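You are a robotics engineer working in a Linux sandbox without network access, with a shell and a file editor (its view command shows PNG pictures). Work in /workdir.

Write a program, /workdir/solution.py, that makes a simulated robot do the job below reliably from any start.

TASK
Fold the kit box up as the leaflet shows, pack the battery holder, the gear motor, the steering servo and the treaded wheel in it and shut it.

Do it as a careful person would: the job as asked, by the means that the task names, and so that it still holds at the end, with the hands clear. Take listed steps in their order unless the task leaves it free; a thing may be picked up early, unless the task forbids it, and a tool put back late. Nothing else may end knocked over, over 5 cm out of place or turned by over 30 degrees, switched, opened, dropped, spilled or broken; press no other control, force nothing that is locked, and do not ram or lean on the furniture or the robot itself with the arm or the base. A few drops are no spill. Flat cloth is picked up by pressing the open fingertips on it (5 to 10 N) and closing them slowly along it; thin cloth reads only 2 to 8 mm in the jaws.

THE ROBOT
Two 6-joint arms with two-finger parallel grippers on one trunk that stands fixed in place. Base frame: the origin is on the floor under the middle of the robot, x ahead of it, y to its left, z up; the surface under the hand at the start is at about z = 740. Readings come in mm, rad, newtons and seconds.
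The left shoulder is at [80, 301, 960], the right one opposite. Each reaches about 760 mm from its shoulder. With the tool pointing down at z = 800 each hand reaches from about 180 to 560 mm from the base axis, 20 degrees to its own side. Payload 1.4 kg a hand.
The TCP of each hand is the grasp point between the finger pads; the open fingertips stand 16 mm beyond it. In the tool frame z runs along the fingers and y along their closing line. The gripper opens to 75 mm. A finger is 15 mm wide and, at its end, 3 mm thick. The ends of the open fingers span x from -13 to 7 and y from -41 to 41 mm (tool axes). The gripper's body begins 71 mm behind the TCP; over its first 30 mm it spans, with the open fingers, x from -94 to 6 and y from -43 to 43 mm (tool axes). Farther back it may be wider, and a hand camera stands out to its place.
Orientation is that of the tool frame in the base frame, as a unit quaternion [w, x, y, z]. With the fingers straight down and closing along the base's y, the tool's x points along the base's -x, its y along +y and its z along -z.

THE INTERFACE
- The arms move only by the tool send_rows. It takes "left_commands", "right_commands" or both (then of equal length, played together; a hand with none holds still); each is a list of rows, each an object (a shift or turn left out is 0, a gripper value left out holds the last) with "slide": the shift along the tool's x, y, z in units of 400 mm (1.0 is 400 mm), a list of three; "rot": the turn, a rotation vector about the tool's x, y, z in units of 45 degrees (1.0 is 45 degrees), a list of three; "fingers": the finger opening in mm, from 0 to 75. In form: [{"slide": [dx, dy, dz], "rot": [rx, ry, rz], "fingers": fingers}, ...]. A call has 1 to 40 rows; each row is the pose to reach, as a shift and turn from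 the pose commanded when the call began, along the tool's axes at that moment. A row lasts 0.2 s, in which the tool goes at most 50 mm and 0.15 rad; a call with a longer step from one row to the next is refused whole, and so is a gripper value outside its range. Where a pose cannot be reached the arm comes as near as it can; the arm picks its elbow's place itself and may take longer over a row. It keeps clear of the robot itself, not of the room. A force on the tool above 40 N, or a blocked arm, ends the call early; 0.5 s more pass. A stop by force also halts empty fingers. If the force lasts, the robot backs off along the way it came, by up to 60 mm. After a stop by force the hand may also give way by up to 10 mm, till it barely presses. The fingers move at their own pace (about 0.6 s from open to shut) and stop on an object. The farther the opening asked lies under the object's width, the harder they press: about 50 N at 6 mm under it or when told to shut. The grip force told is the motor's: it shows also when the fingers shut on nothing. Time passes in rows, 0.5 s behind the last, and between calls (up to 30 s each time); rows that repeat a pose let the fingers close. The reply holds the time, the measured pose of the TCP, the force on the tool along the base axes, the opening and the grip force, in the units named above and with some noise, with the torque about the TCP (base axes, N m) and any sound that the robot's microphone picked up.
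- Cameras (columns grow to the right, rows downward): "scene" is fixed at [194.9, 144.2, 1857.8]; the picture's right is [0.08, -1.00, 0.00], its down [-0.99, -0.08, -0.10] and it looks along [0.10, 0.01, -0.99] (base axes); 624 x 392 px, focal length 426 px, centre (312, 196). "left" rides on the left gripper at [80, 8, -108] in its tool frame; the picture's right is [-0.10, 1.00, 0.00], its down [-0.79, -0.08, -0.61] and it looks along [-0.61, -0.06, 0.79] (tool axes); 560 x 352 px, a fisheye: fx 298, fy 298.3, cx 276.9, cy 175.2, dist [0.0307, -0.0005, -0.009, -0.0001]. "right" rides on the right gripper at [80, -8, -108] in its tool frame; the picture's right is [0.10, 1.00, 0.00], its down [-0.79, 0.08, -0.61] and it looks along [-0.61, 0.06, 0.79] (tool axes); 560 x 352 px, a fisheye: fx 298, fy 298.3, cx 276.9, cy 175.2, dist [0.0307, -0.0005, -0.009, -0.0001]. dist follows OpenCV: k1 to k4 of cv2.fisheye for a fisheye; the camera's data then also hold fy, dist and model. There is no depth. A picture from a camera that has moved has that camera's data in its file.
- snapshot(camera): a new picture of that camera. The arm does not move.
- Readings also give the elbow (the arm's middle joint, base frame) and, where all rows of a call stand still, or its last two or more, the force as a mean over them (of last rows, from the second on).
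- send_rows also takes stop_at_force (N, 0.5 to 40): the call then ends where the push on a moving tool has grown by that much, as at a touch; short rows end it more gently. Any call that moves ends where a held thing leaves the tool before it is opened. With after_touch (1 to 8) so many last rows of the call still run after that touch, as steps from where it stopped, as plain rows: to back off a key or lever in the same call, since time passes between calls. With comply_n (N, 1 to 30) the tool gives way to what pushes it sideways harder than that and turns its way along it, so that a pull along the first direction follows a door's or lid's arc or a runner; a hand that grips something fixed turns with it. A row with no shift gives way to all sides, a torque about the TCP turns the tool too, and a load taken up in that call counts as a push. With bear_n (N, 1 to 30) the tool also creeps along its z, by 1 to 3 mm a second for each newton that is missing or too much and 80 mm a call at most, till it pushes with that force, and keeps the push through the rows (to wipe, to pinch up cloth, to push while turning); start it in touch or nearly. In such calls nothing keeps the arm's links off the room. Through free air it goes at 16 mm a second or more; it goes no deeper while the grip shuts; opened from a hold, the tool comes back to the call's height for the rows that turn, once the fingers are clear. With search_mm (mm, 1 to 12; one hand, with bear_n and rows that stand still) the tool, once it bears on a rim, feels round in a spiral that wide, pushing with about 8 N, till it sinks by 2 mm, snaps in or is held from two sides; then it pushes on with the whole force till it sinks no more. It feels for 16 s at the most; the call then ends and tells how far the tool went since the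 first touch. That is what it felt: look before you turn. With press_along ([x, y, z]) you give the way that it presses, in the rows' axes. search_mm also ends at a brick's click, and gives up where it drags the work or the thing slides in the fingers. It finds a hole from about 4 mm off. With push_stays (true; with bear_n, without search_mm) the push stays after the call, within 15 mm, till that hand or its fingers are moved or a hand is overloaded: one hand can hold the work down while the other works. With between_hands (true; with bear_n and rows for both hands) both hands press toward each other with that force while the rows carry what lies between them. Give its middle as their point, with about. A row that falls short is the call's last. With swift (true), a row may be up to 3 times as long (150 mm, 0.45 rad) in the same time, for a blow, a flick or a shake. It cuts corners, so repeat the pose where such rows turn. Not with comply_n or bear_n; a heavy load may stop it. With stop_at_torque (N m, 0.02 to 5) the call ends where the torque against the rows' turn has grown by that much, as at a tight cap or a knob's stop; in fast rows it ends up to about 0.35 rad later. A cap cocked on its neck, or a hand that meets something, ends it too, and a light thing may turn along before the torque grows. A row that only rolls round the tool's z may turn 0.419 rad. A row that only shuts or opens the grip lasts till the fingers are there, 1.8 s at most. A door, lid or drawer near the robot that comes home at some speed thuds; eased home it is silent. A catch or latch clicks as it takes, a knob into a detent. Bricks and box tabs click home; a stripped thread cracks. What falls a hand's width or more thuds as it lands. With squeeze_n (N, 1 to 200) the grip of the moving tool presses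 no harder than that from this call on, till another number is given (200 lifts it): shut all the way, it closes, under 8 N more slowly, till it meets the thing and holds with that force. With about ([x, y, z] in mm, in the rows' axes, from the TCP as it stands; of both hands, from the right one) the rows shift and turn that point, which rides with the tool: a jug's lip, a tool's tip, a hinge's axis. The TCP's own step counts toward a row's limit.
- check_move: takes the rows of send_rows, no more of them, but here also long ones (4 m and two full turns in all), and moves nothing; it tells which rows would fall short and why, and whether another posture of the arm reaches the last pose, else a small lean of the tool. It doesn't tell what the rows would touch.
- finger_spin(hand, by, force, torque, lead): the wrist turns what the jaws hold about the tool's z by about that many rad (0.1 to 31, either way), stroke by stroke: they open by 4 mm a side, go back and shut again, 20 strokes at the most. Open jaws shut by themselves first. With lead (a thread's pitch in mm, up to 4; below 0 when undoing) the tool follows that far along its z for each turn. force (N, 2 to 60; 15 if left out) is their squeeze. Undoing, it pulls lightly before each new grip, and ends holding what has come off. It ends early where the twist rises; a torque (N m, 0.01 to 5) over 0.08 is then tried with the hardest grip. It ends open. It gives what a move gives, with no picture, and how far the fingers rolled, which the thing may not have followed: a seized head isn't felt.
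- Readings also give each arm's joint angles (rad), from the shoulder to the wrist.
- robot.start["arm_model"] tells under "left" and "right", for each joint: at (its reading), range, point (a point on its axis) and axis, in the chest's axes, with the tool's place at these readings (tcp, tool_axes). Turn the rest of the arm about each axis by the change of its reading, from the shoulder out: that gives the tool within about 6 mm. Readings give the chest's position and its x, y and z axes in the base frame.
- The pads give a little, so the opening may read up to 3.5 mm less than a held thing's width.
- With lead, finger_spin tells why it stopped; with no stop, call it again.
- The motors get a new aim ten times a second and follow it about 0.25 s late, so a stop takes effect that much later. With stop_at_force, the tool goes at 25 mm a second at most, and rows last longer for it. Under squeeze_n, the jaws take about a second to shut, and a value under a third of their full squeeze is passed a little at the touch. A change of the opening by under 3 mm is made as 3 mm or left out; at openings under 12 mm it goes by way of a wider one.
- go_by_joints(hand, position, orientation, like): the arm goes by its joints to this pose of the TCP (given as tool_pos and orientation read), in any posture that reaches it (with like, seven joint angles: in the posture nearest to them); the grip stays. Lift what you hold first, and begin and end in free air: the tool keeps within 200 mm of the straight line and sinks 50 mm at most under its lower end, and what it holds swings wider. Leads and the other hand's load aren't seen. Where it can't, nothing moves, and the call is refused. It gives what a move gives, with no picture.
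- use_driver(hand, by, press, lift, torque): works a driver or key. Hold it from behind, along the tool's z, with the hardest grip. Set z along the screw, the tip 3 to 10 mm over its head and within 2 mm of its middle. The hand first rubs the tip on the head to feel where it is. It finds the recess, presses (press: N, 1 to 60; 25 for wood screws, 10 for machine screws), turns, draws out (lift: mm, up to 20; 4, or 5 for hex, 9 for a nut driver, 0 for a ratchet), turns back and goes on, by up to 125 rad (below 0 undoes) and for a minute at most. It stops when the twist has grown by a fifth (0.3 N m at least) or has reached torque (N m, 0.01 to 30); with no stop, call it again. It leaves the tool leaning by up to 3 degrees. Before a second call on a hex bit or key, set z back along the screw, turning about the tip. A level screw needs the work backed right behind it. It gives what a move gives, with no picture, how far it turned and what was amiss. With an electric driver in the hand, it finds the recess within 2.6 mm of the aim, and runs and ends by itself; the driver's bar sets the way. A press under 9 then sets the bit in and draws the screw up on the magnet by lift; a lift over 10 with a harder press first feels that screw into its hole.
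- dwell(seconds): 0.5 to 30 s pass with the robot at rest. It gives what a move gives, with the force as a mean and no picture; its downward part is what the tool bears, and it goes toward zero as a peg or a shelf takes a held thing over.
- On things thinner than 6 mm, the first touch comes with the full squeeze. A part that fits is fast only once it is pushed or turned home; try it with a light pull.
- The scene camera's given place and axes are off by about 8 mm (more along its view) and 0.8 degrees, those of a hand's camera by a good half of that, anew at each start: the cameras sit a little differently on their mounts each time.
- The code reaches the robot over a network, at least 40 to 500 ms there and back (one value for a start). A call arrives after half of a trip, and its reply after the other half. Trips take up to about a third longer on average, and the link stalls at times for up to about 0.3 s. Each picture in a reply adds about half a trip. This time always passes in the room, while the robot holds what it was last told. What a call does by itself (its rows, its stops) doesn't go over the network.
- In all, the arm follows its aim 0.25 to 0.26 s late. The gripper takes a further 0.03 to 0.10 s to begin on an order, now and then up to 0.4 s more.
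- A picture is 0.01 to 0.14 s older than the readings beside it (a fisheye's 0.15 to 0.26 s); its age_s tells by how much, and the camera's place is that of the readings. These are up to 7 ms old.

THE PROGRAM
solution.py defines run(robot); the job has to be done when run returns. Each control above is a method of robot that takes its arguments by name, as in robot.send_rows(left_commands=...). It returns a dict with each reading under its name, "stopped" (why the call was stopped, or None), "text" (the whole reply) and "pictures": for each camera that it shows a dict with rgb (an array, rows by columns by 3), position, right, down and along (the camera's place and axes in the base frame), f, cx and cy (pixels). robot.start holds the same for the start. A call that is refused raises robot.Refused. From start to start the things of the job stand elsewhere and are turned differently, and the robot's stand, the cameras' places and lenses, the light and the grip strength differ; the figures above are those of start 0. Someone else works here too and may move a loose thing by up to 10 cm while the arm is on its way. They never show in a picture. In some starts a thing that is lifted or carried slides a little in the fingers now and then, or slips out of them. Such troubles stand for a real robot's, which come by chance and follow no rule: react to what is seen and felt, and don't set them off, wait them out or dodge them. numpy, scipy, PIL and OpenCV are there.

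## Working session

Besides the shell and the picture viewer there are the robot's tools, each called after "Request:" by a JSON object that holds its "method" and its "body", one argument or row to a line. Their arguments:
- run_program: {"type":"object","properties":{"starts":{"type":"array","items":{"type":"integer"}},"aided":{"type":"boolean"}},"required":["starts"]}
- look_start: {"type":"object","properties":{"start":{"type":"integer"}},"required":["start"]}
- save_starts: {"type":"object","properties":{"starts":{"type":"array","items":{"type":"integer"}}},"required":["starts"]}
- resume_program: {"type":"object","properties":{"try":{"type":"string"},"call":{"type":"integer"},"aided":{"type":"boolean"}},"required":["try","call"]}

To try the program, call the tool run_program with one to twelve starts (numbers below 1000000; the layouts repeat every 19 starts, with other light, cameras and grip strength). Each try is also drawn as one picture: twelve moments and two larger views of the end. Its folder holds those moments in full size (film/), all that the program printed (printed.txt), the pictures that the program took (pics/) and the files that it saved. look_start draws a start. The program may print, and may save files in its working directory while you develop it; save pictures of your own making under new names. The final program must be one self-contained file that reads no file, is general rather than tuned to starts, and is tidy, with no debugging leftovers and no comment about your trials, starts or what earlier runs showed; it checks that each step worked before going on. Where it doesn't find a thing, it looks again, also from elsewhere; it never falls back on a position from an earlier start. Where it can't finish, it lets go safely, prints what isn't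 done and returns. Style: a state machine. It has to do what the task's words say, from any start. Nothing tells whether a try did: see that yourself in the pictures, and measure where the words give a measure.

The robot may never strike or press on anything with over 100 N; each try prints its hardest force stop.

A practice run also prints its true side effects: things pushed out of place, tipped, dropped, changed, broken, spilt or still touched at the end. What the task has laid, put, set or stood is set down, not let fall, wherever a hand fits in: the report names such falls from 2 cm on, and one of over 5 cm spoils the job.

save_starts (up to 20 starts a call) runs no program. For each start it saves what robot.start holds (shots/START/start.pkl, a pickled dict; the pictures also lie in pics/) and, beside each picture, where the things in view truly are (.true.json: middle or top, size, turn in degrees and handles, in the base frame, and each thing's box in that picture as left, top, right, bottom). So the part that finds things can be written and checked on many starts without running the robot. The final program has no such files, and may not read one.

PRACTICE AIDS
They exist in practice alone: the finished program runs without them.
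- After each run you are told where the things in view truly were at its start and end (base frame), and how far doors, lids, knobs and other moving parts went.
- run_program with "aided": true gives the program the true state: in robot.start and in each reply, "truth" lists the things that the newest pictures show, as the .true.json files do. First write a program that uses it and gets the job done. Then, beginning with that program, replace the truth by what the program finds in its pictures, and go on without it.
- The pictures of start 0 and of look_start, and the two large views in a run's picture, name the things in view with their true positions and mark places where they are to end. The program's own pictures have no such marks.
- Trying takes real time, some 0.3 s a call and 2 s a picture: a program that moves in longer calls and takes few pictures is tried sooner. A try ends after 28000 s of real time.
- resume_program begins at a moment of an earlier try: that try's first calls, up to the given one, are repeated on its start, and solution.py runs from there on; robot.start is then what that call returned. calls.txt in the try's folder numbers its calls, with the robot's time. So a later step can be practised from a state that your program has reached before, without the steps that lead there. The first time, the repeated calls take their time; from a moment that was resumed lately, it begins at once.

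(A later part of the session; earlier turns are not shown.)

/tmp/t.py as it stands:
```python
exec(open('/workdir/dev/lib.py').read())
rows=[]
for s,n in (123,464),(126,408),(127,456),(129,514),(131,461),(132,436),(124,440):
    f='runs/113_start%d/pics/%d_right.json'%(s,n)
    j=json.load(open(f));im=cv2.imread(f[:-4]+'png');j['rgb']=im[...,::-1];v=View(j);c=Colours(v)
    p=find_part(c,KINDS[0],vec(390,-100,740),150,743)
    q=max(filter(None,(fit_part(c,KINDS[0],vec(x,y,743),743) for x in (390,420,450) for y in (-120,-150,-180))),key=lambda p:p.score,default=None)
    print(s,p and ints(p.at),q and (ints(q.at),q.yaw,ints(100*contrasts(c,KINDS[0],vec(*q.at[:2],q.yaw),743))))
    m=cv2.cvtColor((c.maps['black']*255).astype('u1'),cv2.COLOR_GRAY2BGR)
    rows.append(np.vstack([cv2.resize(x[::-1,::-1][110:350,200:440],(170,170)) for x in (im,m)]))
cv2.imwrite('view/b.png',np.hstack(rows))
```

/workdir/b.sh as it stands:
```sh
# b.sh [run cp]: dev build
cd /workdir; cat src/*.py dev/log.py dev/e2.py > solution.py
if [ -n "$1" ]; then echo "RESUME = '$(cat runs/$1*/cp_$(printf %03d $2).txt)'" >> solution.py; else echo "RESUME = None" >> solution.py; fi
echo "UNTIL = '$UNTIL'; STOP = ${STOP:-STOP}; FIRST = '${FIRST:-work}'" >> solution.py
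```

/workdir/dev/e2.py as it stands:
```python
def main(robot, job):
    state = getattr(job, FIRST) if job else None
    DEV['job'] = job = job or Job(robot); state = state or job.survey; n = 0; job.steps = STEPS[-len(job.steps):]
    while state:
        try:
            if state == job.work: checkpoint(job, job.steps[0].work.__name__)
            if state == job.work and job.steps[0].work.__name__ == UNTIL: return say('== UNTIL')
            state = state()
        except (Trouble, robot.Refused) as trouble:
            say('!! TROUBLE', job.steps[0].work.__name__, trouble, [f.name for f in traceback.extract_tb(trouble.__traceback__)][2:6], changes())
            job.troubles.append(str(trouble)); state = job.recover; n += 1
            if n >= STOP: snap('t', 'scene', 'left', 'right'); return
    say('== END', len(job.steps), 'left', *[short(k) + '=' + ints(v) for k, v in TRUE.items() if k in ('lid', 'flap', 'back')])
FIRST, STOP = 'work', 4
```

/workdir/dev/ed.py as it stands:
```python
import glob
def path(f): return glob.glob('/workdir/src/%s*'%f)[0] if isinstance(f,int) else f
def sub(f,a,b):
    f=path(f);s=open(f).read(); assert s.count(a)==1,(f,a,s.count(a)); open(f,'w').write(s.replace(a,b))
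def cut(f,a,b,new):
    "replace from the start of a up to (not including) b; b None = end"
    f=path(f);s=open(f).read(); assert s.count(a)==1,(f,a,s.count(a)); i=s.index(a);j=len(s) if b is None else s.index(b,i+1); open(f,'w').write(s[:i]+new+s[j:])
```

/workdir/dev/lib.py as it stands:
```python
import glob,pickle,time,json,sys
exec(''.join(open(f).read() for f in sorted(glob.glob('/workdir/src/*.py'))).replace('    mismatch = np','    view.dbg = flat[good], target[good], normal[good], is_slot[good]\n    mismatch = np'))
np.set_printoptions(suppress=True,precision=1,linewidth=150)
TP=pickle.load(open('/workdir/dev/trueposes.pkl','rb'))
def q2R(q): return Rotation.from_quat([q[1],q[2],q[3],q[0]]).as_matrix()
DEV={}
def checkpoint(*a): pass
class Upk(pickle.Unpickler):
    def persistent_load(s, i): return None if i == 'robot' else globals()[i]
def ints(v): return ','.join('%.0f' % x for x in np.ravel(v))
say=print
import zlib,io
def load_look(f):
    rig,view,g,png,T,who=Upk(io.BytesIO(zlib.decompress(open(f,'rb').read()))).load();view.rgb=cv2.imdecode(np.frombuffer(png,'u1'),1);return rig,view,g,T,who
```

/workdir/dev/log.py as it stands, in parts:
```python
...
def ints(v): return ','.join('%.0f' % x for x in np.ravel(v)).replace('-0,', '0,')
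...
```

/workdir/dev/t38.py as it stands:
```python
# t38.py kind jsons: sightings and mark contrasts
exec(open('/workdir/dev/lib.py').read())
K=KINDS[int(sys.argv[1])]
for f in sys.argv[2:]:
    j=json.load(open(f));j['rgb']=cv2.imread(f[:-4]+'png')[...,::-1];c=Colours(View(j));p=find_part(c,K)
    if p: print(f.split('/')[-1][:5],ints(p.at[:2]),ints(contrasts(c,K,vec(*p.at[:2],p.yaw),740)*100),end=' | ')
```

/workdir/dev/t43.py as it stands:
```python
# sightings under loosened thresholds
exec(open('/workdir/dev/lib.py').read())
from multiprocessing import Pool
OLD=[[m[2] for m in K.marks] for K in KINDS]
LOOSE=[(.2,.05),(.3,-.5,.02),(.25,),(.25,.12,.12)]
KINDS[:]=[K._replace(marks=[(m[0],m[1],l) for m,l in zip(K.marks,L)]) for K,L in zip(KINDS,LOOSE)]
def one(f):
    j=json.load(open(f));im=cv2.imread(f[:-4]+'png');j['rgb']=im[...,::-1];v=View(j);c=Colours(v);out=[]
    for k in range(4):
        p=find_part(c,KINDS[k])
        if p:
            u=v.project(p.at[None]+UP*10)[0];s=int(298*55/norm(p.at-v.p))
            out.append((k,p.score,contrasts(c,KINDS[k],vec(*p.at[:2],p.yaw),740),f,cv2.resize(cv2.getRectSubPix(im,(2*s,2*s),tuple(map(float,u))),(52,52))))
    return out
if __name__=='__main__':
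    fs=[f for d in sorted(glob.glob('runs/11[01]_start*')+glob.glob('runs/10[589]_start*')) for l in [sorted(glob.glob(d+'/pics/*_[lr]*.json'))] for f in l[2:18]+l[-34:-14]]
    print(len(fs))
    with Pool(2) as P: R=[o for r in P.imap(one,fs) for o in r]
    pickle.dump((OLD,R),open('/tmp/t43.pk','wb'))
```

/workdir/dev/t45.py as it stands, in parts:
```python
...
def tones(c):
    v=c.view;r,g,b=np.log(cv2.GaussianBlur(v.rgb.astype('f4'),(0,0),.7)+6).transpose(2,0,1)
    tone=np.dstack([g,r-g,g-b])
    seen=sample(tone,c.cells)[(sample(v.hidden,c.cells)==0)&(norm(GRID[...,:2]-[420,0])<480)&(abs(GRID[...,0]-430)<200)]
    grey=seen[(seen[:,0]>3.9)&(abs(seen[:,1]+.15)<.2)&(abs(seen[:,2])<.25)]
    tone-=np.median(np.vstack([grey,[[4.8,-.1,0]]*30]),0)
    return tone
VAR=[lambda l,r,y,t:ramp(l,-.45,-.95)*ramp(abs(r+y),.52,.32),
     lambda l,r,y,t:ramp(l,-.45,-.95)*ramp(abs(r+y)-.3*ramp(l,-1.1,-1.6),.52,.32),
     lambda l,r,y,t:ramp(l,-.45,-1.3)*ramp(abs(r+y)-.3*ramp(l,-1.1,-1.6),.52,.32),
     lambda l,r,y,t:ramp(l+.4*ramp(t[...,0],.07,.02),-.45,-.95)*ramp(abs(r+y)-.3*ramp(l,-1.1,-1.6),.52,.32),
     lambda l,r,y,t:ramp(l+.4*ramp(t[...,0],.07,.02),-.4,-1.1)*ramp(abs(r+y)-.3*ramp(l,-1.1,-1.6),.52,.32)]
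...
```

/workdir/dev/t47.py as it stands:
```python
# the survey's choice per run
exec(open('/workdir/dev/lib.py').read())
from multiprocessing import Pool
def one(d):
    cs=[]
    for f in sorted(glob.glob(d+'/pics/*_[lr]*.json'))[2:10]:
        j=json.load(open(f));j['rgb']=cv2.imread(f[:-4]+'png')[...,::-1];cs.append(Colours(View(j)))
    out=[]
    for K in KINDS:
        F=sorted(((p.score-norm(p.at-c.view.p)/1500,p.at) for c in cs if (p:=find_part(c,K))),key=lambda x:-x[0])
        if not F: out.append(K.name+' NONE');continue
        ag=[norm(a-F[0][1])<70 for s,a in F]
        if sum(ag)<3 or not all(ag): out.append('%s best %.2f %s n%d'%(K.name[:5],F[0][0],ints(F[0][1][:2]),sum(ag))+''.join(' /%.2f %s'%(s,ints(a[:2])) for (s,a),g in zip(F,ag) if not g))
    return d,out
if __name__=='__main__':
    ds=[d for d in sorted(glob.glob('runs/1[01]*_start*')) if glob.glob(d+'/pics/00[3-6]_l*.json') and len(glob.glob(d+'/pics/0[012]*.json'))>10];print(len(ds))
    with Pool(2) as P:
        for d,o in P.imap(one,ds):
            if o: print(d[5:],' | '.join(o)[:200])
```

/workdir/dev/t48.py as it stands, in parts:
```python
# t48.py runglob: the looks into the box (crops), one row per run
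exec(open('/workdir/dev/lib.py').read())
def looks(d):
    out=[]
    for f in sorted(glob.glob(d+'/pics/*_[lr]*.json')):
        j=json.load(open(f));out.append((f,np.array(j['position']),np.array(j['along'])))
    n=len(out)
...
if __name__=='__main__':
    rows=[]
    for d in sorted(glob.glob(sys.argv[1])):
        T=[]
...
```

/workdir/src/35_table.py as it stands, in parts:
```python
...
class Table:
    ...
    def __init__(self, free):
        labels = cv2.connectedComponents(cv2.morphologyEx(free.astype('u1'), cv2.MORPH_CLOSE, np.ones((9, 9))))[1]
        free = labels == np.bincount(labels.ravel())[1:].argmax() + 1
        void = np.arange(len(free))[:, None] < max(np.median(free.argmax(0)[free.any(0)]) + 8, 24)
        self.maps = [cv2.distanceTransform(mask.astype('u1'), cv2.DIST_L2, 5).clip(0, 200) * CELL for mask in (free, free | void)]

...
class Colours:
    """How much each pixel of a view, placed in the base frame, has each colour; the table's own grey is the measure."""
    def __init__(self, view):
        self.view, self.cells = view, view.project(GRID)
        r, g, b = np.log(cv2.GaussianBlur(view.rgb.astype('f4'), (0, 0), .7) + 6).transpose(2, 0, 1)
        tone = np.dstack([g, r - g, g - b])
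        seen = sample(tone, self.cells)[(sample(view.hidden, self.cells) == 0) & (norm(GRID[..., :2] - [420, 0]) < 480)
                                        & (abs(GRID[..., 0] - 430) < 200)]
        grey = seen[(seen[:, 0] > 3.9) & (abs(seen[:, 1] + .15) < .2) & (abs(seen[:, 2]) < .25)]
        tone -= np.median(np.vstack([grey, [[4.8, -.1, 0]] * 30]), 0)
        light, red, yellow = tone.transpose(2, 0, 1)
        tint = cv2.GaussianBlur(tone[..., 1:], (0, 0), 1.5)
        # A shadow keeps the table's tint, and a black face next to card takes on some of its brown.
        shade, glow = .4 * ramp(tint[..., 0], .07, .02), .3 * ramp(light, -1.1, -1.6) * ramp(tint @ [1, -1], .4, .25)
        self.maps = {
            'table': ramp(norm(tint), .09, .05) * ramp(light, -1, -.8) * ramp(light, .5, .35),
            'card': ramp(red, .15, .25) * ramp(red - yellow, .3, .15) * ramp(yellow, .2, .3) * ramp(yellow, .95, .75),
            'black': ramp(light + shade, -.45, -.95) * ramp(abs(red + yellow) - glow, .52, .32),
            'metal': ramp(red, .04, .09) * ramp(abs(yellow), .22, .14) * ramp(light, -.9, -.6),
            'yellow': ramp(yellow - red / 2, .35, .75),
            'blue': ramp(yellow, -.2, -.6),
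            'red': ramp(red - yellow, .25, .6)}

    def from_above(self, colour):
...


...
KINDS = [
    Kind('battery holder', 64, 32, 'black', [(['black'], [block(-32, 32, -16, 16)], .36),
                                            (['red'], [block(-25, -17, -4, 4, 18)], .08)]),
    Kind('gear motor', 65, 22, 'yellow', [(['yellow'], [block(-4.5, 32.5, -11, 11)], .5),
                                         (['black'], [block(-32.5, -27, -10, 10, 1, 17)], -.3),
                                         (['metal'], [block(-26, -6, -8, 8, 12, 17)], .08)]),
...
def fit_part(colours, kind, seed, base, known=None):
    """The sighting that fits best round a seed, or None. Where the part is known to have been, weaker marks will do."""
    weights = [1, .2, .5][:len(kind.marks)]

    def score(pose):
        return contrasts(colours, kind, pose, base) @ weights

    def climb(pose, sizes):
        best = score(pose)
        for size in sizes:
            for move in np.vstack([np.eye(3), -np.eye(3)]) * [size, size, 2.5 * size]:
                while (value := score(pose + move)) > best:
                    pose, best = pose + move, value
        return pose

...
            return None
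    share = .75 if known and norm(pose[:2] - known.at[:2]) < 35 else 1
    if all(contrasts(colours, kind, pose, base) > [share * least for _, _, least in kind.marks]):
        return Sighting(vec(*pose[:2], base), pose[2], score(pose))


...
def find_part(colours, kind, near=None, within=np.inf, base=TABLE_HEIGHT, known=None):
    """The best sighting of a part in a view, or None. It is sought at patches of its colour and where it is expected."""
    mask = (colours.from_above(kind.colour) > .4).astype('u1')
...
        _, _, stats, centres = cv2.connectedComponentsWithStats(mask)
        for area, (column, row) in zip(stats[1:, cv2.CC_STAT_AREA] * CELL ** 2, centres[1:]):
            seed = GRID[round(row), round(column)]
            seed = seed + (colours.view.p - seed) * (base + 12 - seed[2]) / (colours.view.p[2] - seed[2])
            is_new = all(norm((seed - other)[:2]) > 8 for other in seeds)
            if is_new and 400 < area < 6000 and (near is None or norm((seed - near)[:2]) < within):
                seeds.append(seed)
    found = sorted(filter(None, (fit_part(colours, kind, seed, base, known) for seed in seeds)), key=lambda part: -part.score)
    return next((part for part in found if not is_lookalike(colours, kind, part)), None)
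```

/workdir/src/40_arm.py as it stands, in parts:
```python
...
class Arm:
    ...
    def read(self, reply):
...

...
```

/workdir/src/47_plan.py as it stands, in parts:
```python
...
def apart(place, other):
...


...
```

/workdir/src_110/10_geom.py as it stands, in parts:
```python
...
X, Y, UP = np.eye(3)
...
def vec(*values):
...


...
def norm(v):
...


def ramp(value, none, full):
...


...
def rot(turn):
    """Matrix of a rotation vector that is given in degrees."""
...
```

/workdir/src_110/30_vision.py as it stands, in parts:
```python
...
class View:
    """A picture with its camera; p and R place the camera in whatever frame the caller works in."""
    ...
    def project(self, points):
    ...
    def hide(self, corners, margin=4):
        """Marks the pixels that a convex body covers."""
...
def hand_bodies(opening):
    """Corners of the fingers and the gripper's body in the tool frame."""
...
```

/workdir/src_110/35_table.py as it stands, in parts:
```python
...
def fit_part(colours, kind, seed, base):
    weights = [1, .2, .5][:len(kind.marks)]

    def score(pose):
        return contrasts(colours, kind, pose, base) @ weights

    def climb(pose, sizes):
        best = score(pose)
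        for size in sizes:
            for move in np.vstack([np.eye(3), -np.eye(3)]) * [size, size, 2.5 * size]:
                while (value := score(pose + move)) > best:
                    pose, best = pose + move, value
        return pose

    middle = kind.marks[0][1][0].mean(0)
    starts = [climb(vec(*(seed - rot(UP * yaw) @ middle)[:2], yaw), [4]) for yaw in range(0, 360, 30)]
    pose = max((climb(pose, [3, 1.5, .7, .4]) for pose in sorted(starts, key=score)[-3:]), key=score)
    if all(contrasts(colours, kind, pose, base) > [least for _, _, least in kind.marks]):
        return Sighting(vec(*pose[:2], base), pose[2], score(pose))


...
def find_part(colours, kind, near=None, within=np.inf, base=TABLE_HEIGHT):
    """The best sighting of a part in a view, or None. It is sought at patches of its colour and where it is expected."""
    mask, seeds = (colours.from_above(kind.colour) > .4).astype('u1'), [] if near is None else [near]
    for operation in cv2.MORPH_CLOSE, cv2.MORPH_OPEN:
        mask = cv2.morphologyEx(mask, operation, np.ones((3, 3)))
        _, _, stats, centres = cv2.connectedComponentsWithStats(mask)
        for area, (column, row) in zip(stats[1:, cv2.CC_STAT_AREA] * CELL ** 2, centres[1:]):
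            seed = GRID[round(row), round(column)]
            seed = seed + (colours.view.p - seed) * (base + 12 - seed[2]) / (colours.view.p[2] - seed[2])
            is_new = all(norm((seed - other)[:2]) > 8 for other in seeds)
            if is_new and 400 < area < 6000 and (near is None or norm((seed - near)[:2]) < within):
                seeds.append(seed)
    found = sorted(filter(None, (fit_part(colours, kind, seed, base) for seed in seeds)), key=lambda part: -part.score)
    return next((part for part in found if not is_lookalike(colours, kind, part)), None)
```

View /workdir/view/b.png

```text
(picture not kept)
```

```bash
cd /workdir && export OMP_NUM_THREADS=1 OPENBLAS_NUM_THREADS=1 && python3 - <<'E'
exec(open('dev/ed.py').read())
cut(35,"    middle = kind.marks[0][1][0].mean(0)\n    starts","    share = .75","""    # The first round finds the middle of the patch, so that the second can tell the ways round apart.
    middle, poses = kind.marks[0][1][0].mean(0), []
    for first in 0, 15:
        starts = [climb(vec(*(seed - rot(UP * yaw) @ middle)[:2], yaw), [4]) for yaw in range(first, 360, 30)]
        poses += [climb(pose, [3, 1.5, .7, .4]) for pose in sorted(starts, key=score)[-2:]]
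        pose = max(poses, key=score)
        seed = vec(*pose[:2], base) + rot(UP * pose[2]) @ middle
        if score(pose) < .2:
            return None
""")
sub(35,"""    mask, seeds = (colours.from_above(kind.colour) > .4).astype('u1'), [] if near is None else [near]
    for operation in cv2.MORPH_CLOSE, cv2.MORPH_OPEN:
        mask = cv2.morphologyEx(mask, operation, np.ones((3, 3)))
""","""    mask = (colours.from_above(kind.colour) > .4).astype('u1')
    seeds = [known.at] if known and norm(known.at - near) < within else []
    for operation, size in (cv2.MORPH_CLOSE, 3), (cv2.MORPH_OPEN, 3), (cv2.MORPH_OPEN, 6):
        mask = cv2.morphologyEx(mask, operation, np.ones((size, size)))
""")
E
cat > dev/t49.py <<'E'
# all looks into the box: which parts are found
exec(open('/workdir/dev/t48.py').read().split("if __name__")[0])
from multiprocessing import Pool
def one(d):
    out=[];t=time.time()
    for f in looks(d):
        j=json.load(open(f));j['rgb']=cv2.imread(f[:-4]+'png')[...,::-1];c=Colours(View(j))
        out.append('/'.join('%d'%(p.score*100) if (p:=find_part(c,K,vec(390,-105,740),120,743)) else '-' for K in KINDS))
    return d[5:]+' %.1fs '%((time.time()-t)/max(1,len(out)))+' '.join(o for o in out if o!='-/-/-/-')
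if __name__=='__main__':
    with Pool(2) as P: print('\n'.join(P.map(one,sorted(glob.glob(sys.argv[1])))))
E
python3 /tmp/t.py; python3 dev/t49.py 'runs/11[13]_*'
```

```text
123 None ('419,-134,743', np.float64(359.25), '61,88')
126 None ('423,-134,743', np.float64(190.25), '64,85')
127 415,-147,743 ('414,-148,743', np.float64(363.0), '72,88')
129 None ('408,-148,743', np.float64(185.75), '73,87')
131 432,-144,743 ('432,-144,743', np.float64(363.25), '79,85')
132 None ('420,-134,743', np.float64(186.0), '80,86')
124 432,-136,743 ('432,-136,743', np.float64(181.75), '81,87')
111_start100 0.0s 
111_start101 0.7s 93/-/-/- -/127/-/- -/124/63/- -/127/62/122
111_start103 0.5s -/121/-/- -/123/59/- -/122/59/124
111_start106 0.9s 99/-/-/- 98/122/-/- 99/123/63/- 95/124/62/117
111_start109 0.4s 82/-/-/- -/130/-/- -/129/62/- -/128/61/117
111_start111 0.0s 
111_start114 0.5s -/130/-/- -/129/61/- -/127/61/123
111_start115 0.6s -/125/-/- -/125/61/- 83/124/60/108
111_start116 0.5s -/122/-/- -/122/58/- -/124/58/121
111_start117 0.5s -/124/-/- -/124/59/- -/123/59/120
113_start118 0.6s 91/-/-/- 90/-/-/- 91/124/-/- 90/125/59/- 92/120/59/118
113_start121 0.7s 89/-/-/- 90/128/-/- 88/126/63/- 89/125/63/114
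113_start123 0.4s -/122/-/- -/121/57/- -/120/56/116
113_start124 0.6s 98/-/-/- -/131/-/- 98/130/59/- 98/129/59/121
113_start126 0.4s -/128/-/- -/127/62/- -/129/62/114
113_start127 0.7s 89/-/-/- 89/-/-/- 89/116/-/- 88/117/60/- 89/116/60/123
113_start129 0.4s -/116/-/- -/120/87/- -/119/86/115
113_start130 0.7s 88/-/-/- 88/121/-/- 88/123/63/- 88/122/61/119
113_start131 0.5s 95/-/-/- -/124/-/- 91/126/60/- -/124/60/122
113_start132 0.5s 97/-/-/- 97/129/-/- 96/127/58/- -/127/58/122
```

```bash
cd /workdir && export OMP_NUM_THREADS=1 OPENBLAS_NUM_THREADS=1 && cat > /tmp/u.py <<'E'
import sys;sys.argv=['',0]
exec(open('/workdir/dev/t45.py').read().split('VAR=')[0].replace('m[2]*.5','m[2]'))
def load(f):
    j=json.load(open(f));im=cv2.imread(f[:-4]+'png');j['rgb']=im[...,::-1];return Colours(View(j))
_f=fit_part
def fit_part(c,k,seed,*a):
    p=_f(c,k,seed,*a);print('  seed',ints(seed),p and ints(p.at));return p
for s,n in (123,464),(132,436),(129,514):
    c=load('runs/113_start%d/pics/%d_right.json'%(s,n));find_part(c,KINDS[0],vec(390,-100,740),150,743)
    T=cv2.GaussianBlur(tones(c),(0,0),1.5)[::-1,::-1];B=c.maps['black'][::-1,::-1]
    w=np.s_[190:208,325:345];print(s,'corner',np.percentile(T[w][B[w]>.5],[10,50,90],axis=0).round(2).tolist())
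    m=cv2.morphologyEx((c.from_above('black')>.4).astype('u1'),cv2.MORPH_CLOSE,np.ones((3,3)));print(cv2.connectedComponentsWithStats(m)[2][1:,4]*16)
c=load('runs/111_start111/pics/090_left.json');T=cv2.GaussianBlur(tones(c),(0,0),1.5)
u=c.view.project(vec(575,-28,750)[None])[0].astype(int);print(T[u[1]-38,u[0]-40:u[0]:12].round(2).tolist())
E
python3 /tmp/u.py
```

```text
123 corner [[-2.2, 0.23, 0.21], [-1.8, 0.28, 0.28], [-1.54, 0.32, 0.31]]
[    16    256 157504     16   1168     16     16     48     16]
132 corner [[-1.81, 0.27, 0.26], [-1.63, 0.3, 0.27], [-1.47, 0.32, 0.31]]
[  320    64    16   112 91280 83680    32    16    32    16    16    32    16    32]
  seed 425,-155,755 None
129 corner [[-1.98, 0.26, 0.24], [-1.65, 0.29, 0.27], [-1.48, 0.32, 0.28]]
[  4656    112 175520   1328     48     16     16     32     16     80     16     16     16]
[[-1.690000057220459, 0.25999999046325684, 0.30000001192092896], [-1.909999966621399, 0.25, 0.20999999344348907], [-1.8899999856948853, 0.23000000417232513, 0.20999999344348907], [-1.840000033378601, 0.2199999988079071, 0.20999999344348907]]
```

```bash
cd /workdir && export OMP_NUM_THREADS=1 OPENBLAS_NUM_THREADS=1 && python3 - <<'E'
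exec(open('dev/ed.py').read())
cut(35,"        # A shadow keeps","        self.maps","""        shade = .4 * ramp(tint[..., 0], .07, .02)      # a shadow keeps the table's tint
""")
sub(35,"abs(red + yellow) - glow","abs(red + yellow)")
sub(35,"""    for operation, size in (cv2.MORPH_CLOSE, 3), (cv2.MORPH_OPEN, 3), (cv2.MORPH_OPEN, 6):
        mask = cv2.morphologyEx(mask, operation, np.ones((size, size)))
""","""    for operation in cv2.MORPH_CLOSE, cv2.MORPH_OPEN:
        mask = cv2.morphologyEx(mask, operation, np.ones((3, 3)))
""")
E
grep -n "class HandView" -A34 src/40_arm.py; grep -n "class View" -A16 src/30_vision.py
```

```text
323:class HandView(View):
324-    """A new picture from a hand, with both arms masked."""
325-
326-    def __init__(self, arm):
327-        arm.arrive().assume(arm.errors)
328-        super().__init__(arm.rig.robot.snapshot(camera=arm.name)['pictures'][arm.name])
329-        self.arm, self.q, (self.p, self.R), other = arm, arm.q, arm.mount, arm.other
330-        if arm.opening > OPEN - 2 and len(arm.mount_fits) < 9:
331-            fix = fit_mount(self, OPEN)
332-            arm.mount_fits += [] if fix is None else [fix]
333-        for body in hand_bodies(arm.opening):
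334-            self.from_tool(NOTHING, np.eye(3)).hide(body)
335-        self.in_world()
336-        p, R = other.world_pose(other.q)
337-        for body in hand_bodies(other.opening):
338-            self.hide(p + body @ R.T, 8)
339-        for centre, radius in zip(other.balls(other.q)[8:], RADII[8:]):
340-            self.hide(centre + np.vstack([np.eye(3), -np.eye(3)]) * radius * 1.3, 8)
341-
342-    @property
343-    def mount(self):
344-        fix = np.median(self.arm.mount_fits or [np.zeros(6)], 0)
345-        return self.arm.mount[0] + fix[:3], rot(fix[3:]) @ self.arm.mount[1]
346-
347-    def from_tool(self, p, R):
348-        self.p, self.R = p + R @ self.mount[0], R @ self.mount[1]
349-        return self
350-
351-    def in_world(self):
352-        return self.from_tool(*self.arm.world_pose(self.q))
353-
354-    def in_box(self):
355-        box, (p, R) = self.arm.box, self.arm.world_pose(self.q)
356-        return self.from_tool(box.from_world(p), box.axes.T @ R)
357-
8:class View:
9-    """A picture with its camera; p and R place the camera in whatever frame the caller works in."""
10-
11-    def __init__(self, pic):
12-        self.rgb = np.asarray(pic['rgb'])
13-        self.p = np.array(pic['position'], float)
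14-        u, _, v = np.linalg.svd(np.array([pic['right'], pic['down'], pic['along']]).T)
15-        self.R = u @ v
16-        self.f = np.array([pic['f'], pic.get('fy', pic['f'])])
17-        self.c = np.array([pic['cx'], pic['cy']])
18-        self.k = pic.get('dist')
19-        self.hidden = np.ones(self.rgb.shape[:2], 'u1')
20-        self.hidden[3:-3, 3:-3] = 0
21-
22-    def project(self, points):
23-        ray = (points - self.p) @ self.R
24-        if self.k is None:
```

```bash
cd /workdir && export OMP_NUM_THREADS=1 OPENBLAS_NUM_THREADS=1 && cat >> dev/lib.py <<'E'
def MView(j,f):
    v=View(j);p,R=v.p,v.R;s=1 if 'left' in f else -1
    u,_,w=np.linalg.svd(np.array([[-.1*s,1,0],[-.79,-.08*s,-.61],[-.61,-.06*s,.79]]).T);v.p,v.R=vec(80,8*s,-108),u@w
    for b in hand_bodies(75): v.hide(b)
    v.p,v.R=p,R;return v
E
sed -i 's/View(j)/MView(j,f)/' dev/t38.py dev/t43.py dev/t45.py dev/t47.py dev/t49.py; python3 dev/t49.py 'runs/11[13]_*' | cut -c1-100
python3 - <<'E'
s=open('dev/t45.py').read();i=s.index('VAR=');j=s.index('def one')
open('dev/t45.py','w').write(s[:i]+'''VAR=[lambda l,r,y,t:ramp(l,-.45,-.95)*ramp(abs(r+y),.52,.32),
     lambda l,r,y,t:ramp(l+.4*ramp(t[...,0],.07,.02),-.45,-.95)*ramp(abs(r+y),.52,.32),
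     lambda l,r,y,t:ramp(l+.4*ramp(t[...,0],.07,.02),-.45,-.95)*ramp(abs(r+y)-.3*ramp(l,-1.1,-1.6),.52,.32)]
'''+s[j:])
E
python3 dev/t45.py 0
```

```text
111_start100 0.0s 
111_start101 0.6s 90/-/-/- 90/126/-/- 90/122/63/- 90/125/62/117
111_start103 0.6s 89/-/-/- 89/119/-/- 89/120/59/- 89/119/59/116
111_start106 0.6s 94/-/-/- 94/120/-/- 94/123/63/- 94/123/62/114
111_start109 0.5s 91/-/-/- 90/128/-/- 91/127/62/- 88/126/61/116
111_start111 0.0s 
111_start114 0.6s 93/-/-/- 94/129/-/- 95/128/61/- 93/127/61/119
111_start115 0.6s 91/-/-/- 90/124/-/- 91/124/61/- 83/123/60/107
111_start116 0.6s 87/-/-/- 87/121/-/- 88/120/58/- 87/123/58/113
111_start117 0.5s 89/-/-/- 89/123/-/- 89/122/59/- 89/122/59/116
113_start118 0.5s 87/-/-/- 86/-/-/- 86/123/-/- 86/123/59/- 87/119/59/112
113_start121 0.5s 85/-/-/- 85/126/-/- 85/124/63/- 85/-/63/105
113_start123 0.5s 86/-/-/- 86/-/-/- 87/121/-/- 86/120/57/- 86/119/56/111
113_start124 0.6s 93/-/-/- 93/129/-/- 92/128/59/- 92/127/59/114
113_start126 0.6s 94/-/-/- 94/-/-/- 93/126/-/- 93/126/62/- 93/128/62/113
113_start127 0.6s 85/-/-/- 84/-/-/- 86/113/-/- 85/115/60/- 86/114/60/114
113_start129 0.5s 93/-/-/- 92/-/-/- 92/113/-/- 92/117/87/- 92/117/86/114
113_start130 0.6s 84/-/-/- 83/119/-/- 84/121/63/- 84/119/61/112
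113_start131 0.5s 91/-/-/- 91/-/-/- 91/124/-/- 90/126/60/- 91/124/60/114
113_start132 0.6s 93/-/-/- 93/-/-/- 93/128/-/- 93/126/58/- 94/126/58/116
64
[[0.43, 0.48, 0.52], [0.44, 0.51, 0.58], [0.55, 0.58, 0.64], [0.71, 0.74, 0.74]]
[35, 30, 30, 8, 8, 6, 6, 5, 3, 3, 3, 3, 2, 2, 2, 2]
```

View /workdir/view/b.png

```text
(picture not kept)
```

```bash
cd /workdir && for s in 129 124; do ls runs/113_start$s/pics/*.png | sed 's/.*\///; s/.png//; s/ight//; s/eft//' | head -50 | tr '\n' ' '; echo; head -130 runs/113_start$s/calls.txt | awk '{printf "%s%s ", ($4=="go_by_joints"?"J":$4=="snapshot"?"S":""), ($4=="send_rows"?sprintf("%.1f",$2-t):$1); t=$2}'; echo; done; UNTIL=fold_sides sh b.sh
```

```text
000_l 000_r 000_scene 005_l 007_l 010_l 012_l 015_r 017_r 020_r 022_r 027_r 031_l 034_l 058_l 060_l 063_l 065_l 068_r 070_r 072_r 075_r 078_r 084_l 110_l 112_l 114_l 117_l 119_r 121_r 123_r 126_r 131_r 145_l 147_l 163_r 166_r 177_l 181_r 185_r 188_r 198_r 207_r 218_r 228_r 230_r 244_r 253_r 264_r 274_r 
2.1 2.1 2.8 S4 2.1 S6 2.7 S8 2.2 S10 2.9 S12 2.1 S14 2.7 S16 2.1 S18 27.8 1.6 J21 S22 5.2 4.4 S25 2.0 S27 1.5 1.6 J30 1.1 1.2 1.5 1.8 2.3 2.2 J37 J38 0.9 1.2 0.9 1.3 1.8 3.9 2.8 S46 2.1 S48 2.7 S50 2.1 S52 2.9 S54 2.1 S56 2.7 S58 2.1 S60 27.2 S62 5.2 1.6 J65 4.2 S67 2.6 1.5 J70 1.1 1.6 J73 1.9 2.0 8.5 J77 J78 1.0 1.1 0.9 1.3 1.0 0.9 0.9 1.0 3.1 2.8 S89 2.1 S91 2.6 S93 2.4 S95 2.9 S97 2.1 S99 2.7 S101 2.4 S103 25.2 1.5 J106 S107 3.8 1.5 1.2 1.7 2.3 5.0 1.7 1.3 1.7 3.6 3.0 S119 2.2 S121 2.0 1.1 1.8 2.1 3.0 1.5 J128 1.2 1.7 
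000_l 000_r 000_scene 005_l 007_l 010_l 012_l 015_r 017_r 019_r 022_r 025_r 038_r 041_r 053_l 056_r 061_r 063_l 065_r 069_r 073_r 086_r 096_r 107_r 119_r 122_r 134_r 155_l 157_l 159_l 161_l 163_r 165_r 168_r 170_r 173_r 175_r 185_r 195_r 198_r 210_r 214_r 224_r 237_r 251_r 275_r 291_r 296_r 306_r 318_r 
3.0 2.3 2.8 S4 2.0 S6 2.6 S8 2.0 S10 2.8 S12 1.9 S14 2.6 S16 2.0 S18 20.3 S20 1.7 1.7 2.9 4.9 1.1 1.7 1.3 1.5 2.9 S30 1.7 1.1 S33 1.6 1.7 2.1 4.5 1.7 1.2 1.5 4.1 S42 5.2 S44 5.5 7.2 S47 2.3 S49 2.2 S51 5.1 5.1 S54 7.6 3.7 S57 2.6 1.1 1.2 2.4 5.9 3.5 2.3 2.5 2.4 S67 3.3 2.5 5.8 3.1 2.5 2.5 2.4 S75 3.5 2.5 1.3 8.7 1.2 3.3 2.5 1.6 S84 2.9 1.1 2.5 1.2 8.7 1.1 4.1 2.5 1.7 S94 3.3 S96 2.6 2.4 6.1 3.3 1.3 J102 J103 3.3 2.7 2.4 S107 3.5 2.5 6.1 4.6 J112 J113 2.3 J115 J116 0.9 1.0 0.9 1.3 1.6 0.9 4.7 2.7 S125 2.0 S127 2.6 S129 2.0 
```

Request:
{"method": "run_program", "body": {
  "starts": [129,124,123],
  "aided": true
}}

```text
start 129: the program ran to its end; ended at 250 s after 113 calls; force stops 0; side effects: none; picture: runs/114_start129/film.png
truly, at the start (base frame, mm): kit box middle [433.0, -92.0, 741.0], turned 1.0 degrees; battery holder middle [367.0, -353.0, 749.0], turned 80.0 degrees; kit box inside top [433.0, -90.0, 743.0], turned 1.0 degrees; gear motor middle [383.0, 347.0, 749.0], turned 145.0 degrees; steering servo middle [647.0, 94.0, 749.0], turned 30.0 degrees; treaded wheel middle [714.0, -365.0, 749.0], turned 68.0 degrees; kit box left front ear middle [324.0, -201.0, 741.0], turned to -0.0 degrees (shut 90.0, open 0.0); kit box wall top middle [435.0, -225.0, 741.0], turned to -0.0 degrees (shut 90.0, open 0.0); kit box front wall middle [435.0, -197.0, 741.0], turned to -0.0 degrees (shut 90.0, open 0.0); kit box inner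 wall middle [436.0, -252.0, 741.0], turned to 0.0 degrees (shut 90.0, open 0.0); kit box left side middle [322.0, -94.0, 741.0], turned to 0.0 degrees (shut 90.0, open 0.0); kit box right front ear middle [545.0, -197.0, 741.0], turned to -0.0 degrees (shut 90.0, open 0.0); kit box left back ear middle [321.0, 12.0, 741.0], turned to 0.0 degrees (shut 90.0, open 0.0); kit box lid flap middle [428.0, 210.0, 741.0], turned to 0.0 degrees (shut 90.0, open 0.0); kit box right side middle [544.0, -90.0, 741.0], turned to 0.0 degrees (shut 90.0, open 0.0); kit box back wall middle [431.0, 14.0, 741.0], turned to -0.0 degrees (shut 90.0, open 0.0)
truly, at the end (base frame, mm): kit box middle [385.0, -158.0, 742.0], turned 5.0 degrees; battery holder middle [488.0, -399.0, 749.0], turned 166.0 degrees; kit box inside top [384.0, -156.0, 743.0], turned 5.0 degrees; gear motor middle [356.0, 385.0, 749.0], turned -164.0 degrees; steering servo middle [530.0, 286.0, 749.0], turned -2.0 degrees; treaded wheel middle [714.0, -365.0, 749.0], turned 68.0 degrees; kit box lid middle [367.0, 47.0, 741.0], turned to 0.0 degrees (shut 90.0, open 0.0); kit box lid flap middle [359.0, 143.0, 742.0], turned to 0.0 degrees (shut 90.0, open 0.0); kit box front wall middle [394.0, -263.0, 742.0], turned to 0.0 degrees (shut 90.0, open 0.0); kit box left side middle [274.0, -167.0, 742.0], turned to 0.0 degrees (shut 90.0, open 0.0); kit box left front ear middle [284.0, -275.0, 742.0], turned to 0.0 degrees (shut 90.0, open 0.0); kit box left lid wing middle [266.0, 42.0, 742.0], turned to 0.0 degrees (shut 90.0, open 0.0); kit box wall top middle [396.0, -291.0, 742.0], turned to 0.0 degrees (shut 90.0, open 0.0); kit box inner wall middle [398.0, -318.0, 742.0], turned to 0.0 degrees (shut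 90.0, open 0.0); kit box right lid wing middle [467.0, 59.0, 742.0], turned to 0.0 degrees (shut 90.0, open 0.0); kit box back wall middle [375.0, -53.0, 742.0], turned to -0.0 degrees (shut 90.0, open 0.0)
truly, parts that move: kit box left front ear turns from 90 (shut) to 0 (open) degrees: -0 at the start, -0 to -0 on the way, 0 at the end; kit box wall top turns from 90 (shut) to 0 (open) degrees: -0 at the start, -0 to -0 on the way, 0 at the end; kit box front wall turns from 90 (shut) to 0 (open) degrees: -0 at the start, -0 to -0 on the way, 0 at the end; kit box inner wall turns from 90 (shut) to 0 (open) degrees: 0 at the start, 0 to 0 on the way, 0 at the end; kit box left side turns from 90 (shut) to 0 (open) degrees: 0 at the start, 0 to 0 on the way, 0 at the end; kit box right front ear turns from 90 (shut) to 0 (open) degrees: -0 at the start, -0 to -0 on the way, -0 at the end; kit box left back ear turns from 90 (shut) to 0 (open) degrees: 0 at the start, 0 to 0 on the way, 0 at the end; kit box lid flap turns from 90 (shut) to 0 (open) degrees: 0 at the start, 0 to 0 on the way, 0 at the end

start 124: the program ran to its end; ended at 129 s after 58 calls; force stops 0; side effects: none; picture: runs/114_start124/film.png
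truly, at the start (base frame, mm): kit box middle [446.0, 37.0, 741.0], turned -24.0 degrees; battery holder middle [640.0, -201.0, 749.0], turned 88.0 degrees; kit box inside top [446.0, 39.0, 743.0], turned -24.0 degrees; gear motor middle [403.0, 413.0, 749.0], turned 2.0 degrees; steering servo middle [606.0, 405.0, 749.0], turned -2.0 degrees; treaded wheel middle [363.0, -279.0, 749.0], turned 70.0 degrees; kit box left back ear middle [387.0, 178.0, 741.0], turned to 0.0 degrees (shut 90.0, open 0.0); kit box inner wall middle [381.0, -109.0, 741.0], turned to 0.0 degrees (shut 90.0, open 0.0); kit box wall top middle [392.0, -85.0, 741.0], turned to -0.0 degrees (shut 90.0, open 0.0); kit box left front ear middle [301.0, -17.0, 741.0], turned to -0.0 degrees (shut 90.0, open 0.0); kit box front wall middle [403.0, -60.0, 741.0], turned to -0.0 degrees (shut 90.0, open 0.0); kit box left lid wing middle [438.0, 269.0, 741.0], turned to 0.0 degrees (shut 90.0, open 0.0); kit box left side middle [344.0, 82.0, 741.0], turned to 0.0 degrees (shut 90.0, open 0.0); kit box back wall middle [488.0, 134.0, 741.0], turned to -0.0 degrees (shut 90.0, open 0.0); kit box right front ear middle [503.0, -106.0, 741.0], turned to -0.0 degrees (shut 90.0, open 0.0); kit box lid middle [529.0, 226.0, 741.0], turned to 0.0 degrees (shut 90.0, open 0.0)
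truly, at the end (base frame, mm): kit box middle [388.0, -187.0, 742.0], turned 6.0 degrees; battery holder middle [512.0, -404.0, 749.0], turned -11.0 degrees; kit box inside top [388.0, -185.0, 743.0], turned 6.0 degrees; gear motor middle [403.0, 413.0, 749.0], turned 2.0 degrees; steering servo middle [606.0, 405.0, 749.0], turned -2.0 degrees; treaded wheel middle [358.0, -484.0, 749.0], turned 35.0 degrees; kit box lid middle [367.0, 18.0, 741.0], turned to 0.0 degrees (shut 90.0, open 0.0); kit box lid flap middle [358.0, 114.0, 742.0], turned to 0.0 degrees (shut 90.0, open 0.0); kit box front wall middle [398.0, -292.0, 742.0], turned to 0.0 degrees (shut 90.0, open 0.0); kit box wall top middle [401.0, -319.0, 742.0], turned to 0.0 degrees (shut 90.0, open 0.0); kit box left lid wing middle [267.0, 11.0, 742.0], turned to 0.0 degrees (shut 90.0, open 0.0); kit box left side middle [278.0, -198.0, 742.0], turned to 0.0 degrees (shut 90.0, open 0.0); kit box left front ear middle [288.0, -305.0, 742.0], turned to 0.0 degrees (shut 90.0, open 0.0); kit box inner wall middle [403.0, -346.0, 742.0], turned to 0.0 degrees (shut 90.0, open 0.0); kit box right lid wing middle [467.0, 31.0, 742.0], turned to 0.1 degrees (shut 90.0, open 0.0); kit box back wall middle [377.0, -82.0, 742.0], turned to -0.0 degrees (shut 90.0, open 0.0)
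truly, parts that move: kit box left back ear turns from 90 (shut) to 0 (open) degrees: 0 at the start, 0 to 0 on the way, 0 at the end; kit box inner wall turns from 90 (shut) to 0 (open) degrees: 0 at the start, 0 to 0 on the way, 0 at the end; kit box wall top turns from 90 (shut) to 0 (open) degrees: -0 at the start, -0 to -0 on the way, 0 at the end; kit box left front ear turns from 90 (shut) to 0 (open) degrees: -0 at the start, -0 to -0 on the way, 0 at the end; kit box front wall turns from 90 (shut) to 0 (open) degrees: -0 at the start, -0 to -0 on the way, 0 at the end; kit box left lid wing turns from 90 (shut) to 0 (open) degrees: 0 at the start, 0 to 0 on the way, 0 at the end; kit box left side turns from 90 (shut) to 0 (open) degrees: 0 at the start, 0 to 0 on the way, 0 at the end; kit box back wall turns from 90 (shut) to 0 (open) degrees: -0 at the start, -0 to -0 on the way, -0 at the end

start 123: the program ran to its end; ended at 153 s after 67 calls; force stops 0; side effects: none; picture: runs/114_start123/film.png
truly, at the start (base frame, mm): kit box middle [418.0, -112.0, 742.0], turned 1.0 degrees; battery holder middle [367.0, -378.0, 749.0], turned 114.0 degrees; kit box inside top [418.0, -110.0, 743.0], turned 1.0 degrees; gear motor middle [481.0, 283.0, 749.0], turned 23.0 degrees; steering servo middle [623.0, 207.0, 749.0], turned 88.0 degrees; treaded wheel middle [544.0, -383.0, 749.0], turned -37.0 degrees; kit box left lid wing middle [314.0, 96.0, 741.0], turned to 0.0 degrees (shut 90.0, open 0.0); kit box left back ear middle [306.0, -9.0, 742.0], turned to -0.0 degrees (shut 90.0, open 0.0); kit box lid middle [415.0, 94.0, 741.0], turned to 0.1 degrees (shut 90.0, open 0.0); kit box back wall middle [416.0, -6.0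, 742.0], turned to -0.1 degrees (shut 90.0, open 0.0); kit box lid flap middle [413.0, 190.0, 741.0], turned to -0.0 degrees (shut 90.0, open 0.0); kit box left side middle [308.0, -114.0, 742.0], turned to -0.0 degrees (shut 90.0, open 0.0); kit box right lid wing middle [515.0, 99.0, 741.0], turned to 0.0 degrees (shut 90.0, open 0.0); kit box right back ear middle [527.0, -5.0, 742.0], turned to -0.0 degrees (shut 90.0, open 0.0); kit box right side middle [529.0, -110.0, 742.0], turned to -0.0 degrees (shut 90.0, open 0.0); kit box left front ear middle [310.0, -221.0, 742.0], turned to 0.0 degrees (shut 90.0, open 0.0)
truly, at the end (base frame, mm): kit box middle [389.0, -161.0, 742.0], turned 5.0 degrees; battery holder middle [314.0, -440.0, 749.0], turned 151.0 degrees; kit box inside top [389.0, -160.0, 743.0], turned 5.0 degrees; gear motor middle [529.0, 323.0, 749.0], turned 3.0 degrees; steering servo middle [546.0, 223.0, 749.0], turned 140.0 degrees; treaded wheel middle [544.0, -383.0, 749.0], turned -37.0 degrees; kit box lid middle [372.0, 44.0, 741.0], turned to 0.0 degrees (shut 90.0, open 0.0); kit box lid flap middle [364.0, 140.0, 742.0], turned to 0.0 degrees (shut 90.0, open 0.0); kit box front wall middle [398.0, -267.0, 742.0], turned to 0.0 degrees (shut 90.0, open 0.0); kit box left side middle [279.0, -171.0, 742.0], turned to 0.0 degrees (shut 90.0, open 0.0); kit box wall top middle [400.0, -294.0, 742.0], turned to 0.0 degrees (shut 90.0, open 0.0); kit box left front ear middle [288.0, -278.0, 742.0], turned to 0.0 degrees (shut 90.0, open 0.0); kit box left lid wing middle [272.0, 39.0, 742.0], turned to 0.0 degrees (shut 90.0, open 0.0); kit box right lid wing middle [472.0, 56.0, 742.0], turned to 0.0 degrees (shut 90.0, open 0.0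); kit box inner wall middle [403.0, -321.0, 742.0], turned to 0.0 degrees (shut 90.0, open 0.0); kit box back wall middle [380.0, -56.0, 742.0], turned to -0.0 degrees (shut 90.0, open 0.0)
truly, parts that move: kit box left lid wing turns from 90 (shut) to 0 (open) degrees: 0 at the start, 0 to 0 on the way, 0 at the end; kit box left back ear turns from 90 (shut) to 0 (open) degrees: -0 at the start, -0 to -0 on the way, -0 at the end; kit box lid turns from 90 (shut) to 0 (open) degrees: 0.1 at the start, -0 to 0.1 on the way, 0 at the end; kit box back wall turns from 90 (shut) to 0 (open) degrees: -0.1 at the start, -0.1 to -0 on the way, -0 at the end; kit box lid flap turns from 90 (shut) to 0 (open) degrees: -0 at the start, -0 to -0 on the way, 0 at the end; kit box left side turns from 90 (shut) to 0 (open) degrees: -0 at the start, -0 to -0 on the way, 0 at the end; kit box right lid wing turns from 90 (shut) to 0 (open) degrees: 0 at the start, 0 to 0 on the way, 0 at the end; kit box right back ear turns from 90 (shut) to 0 (open) degrees: -0 at the start, -0 to -0 on the way, -0 at the end
```

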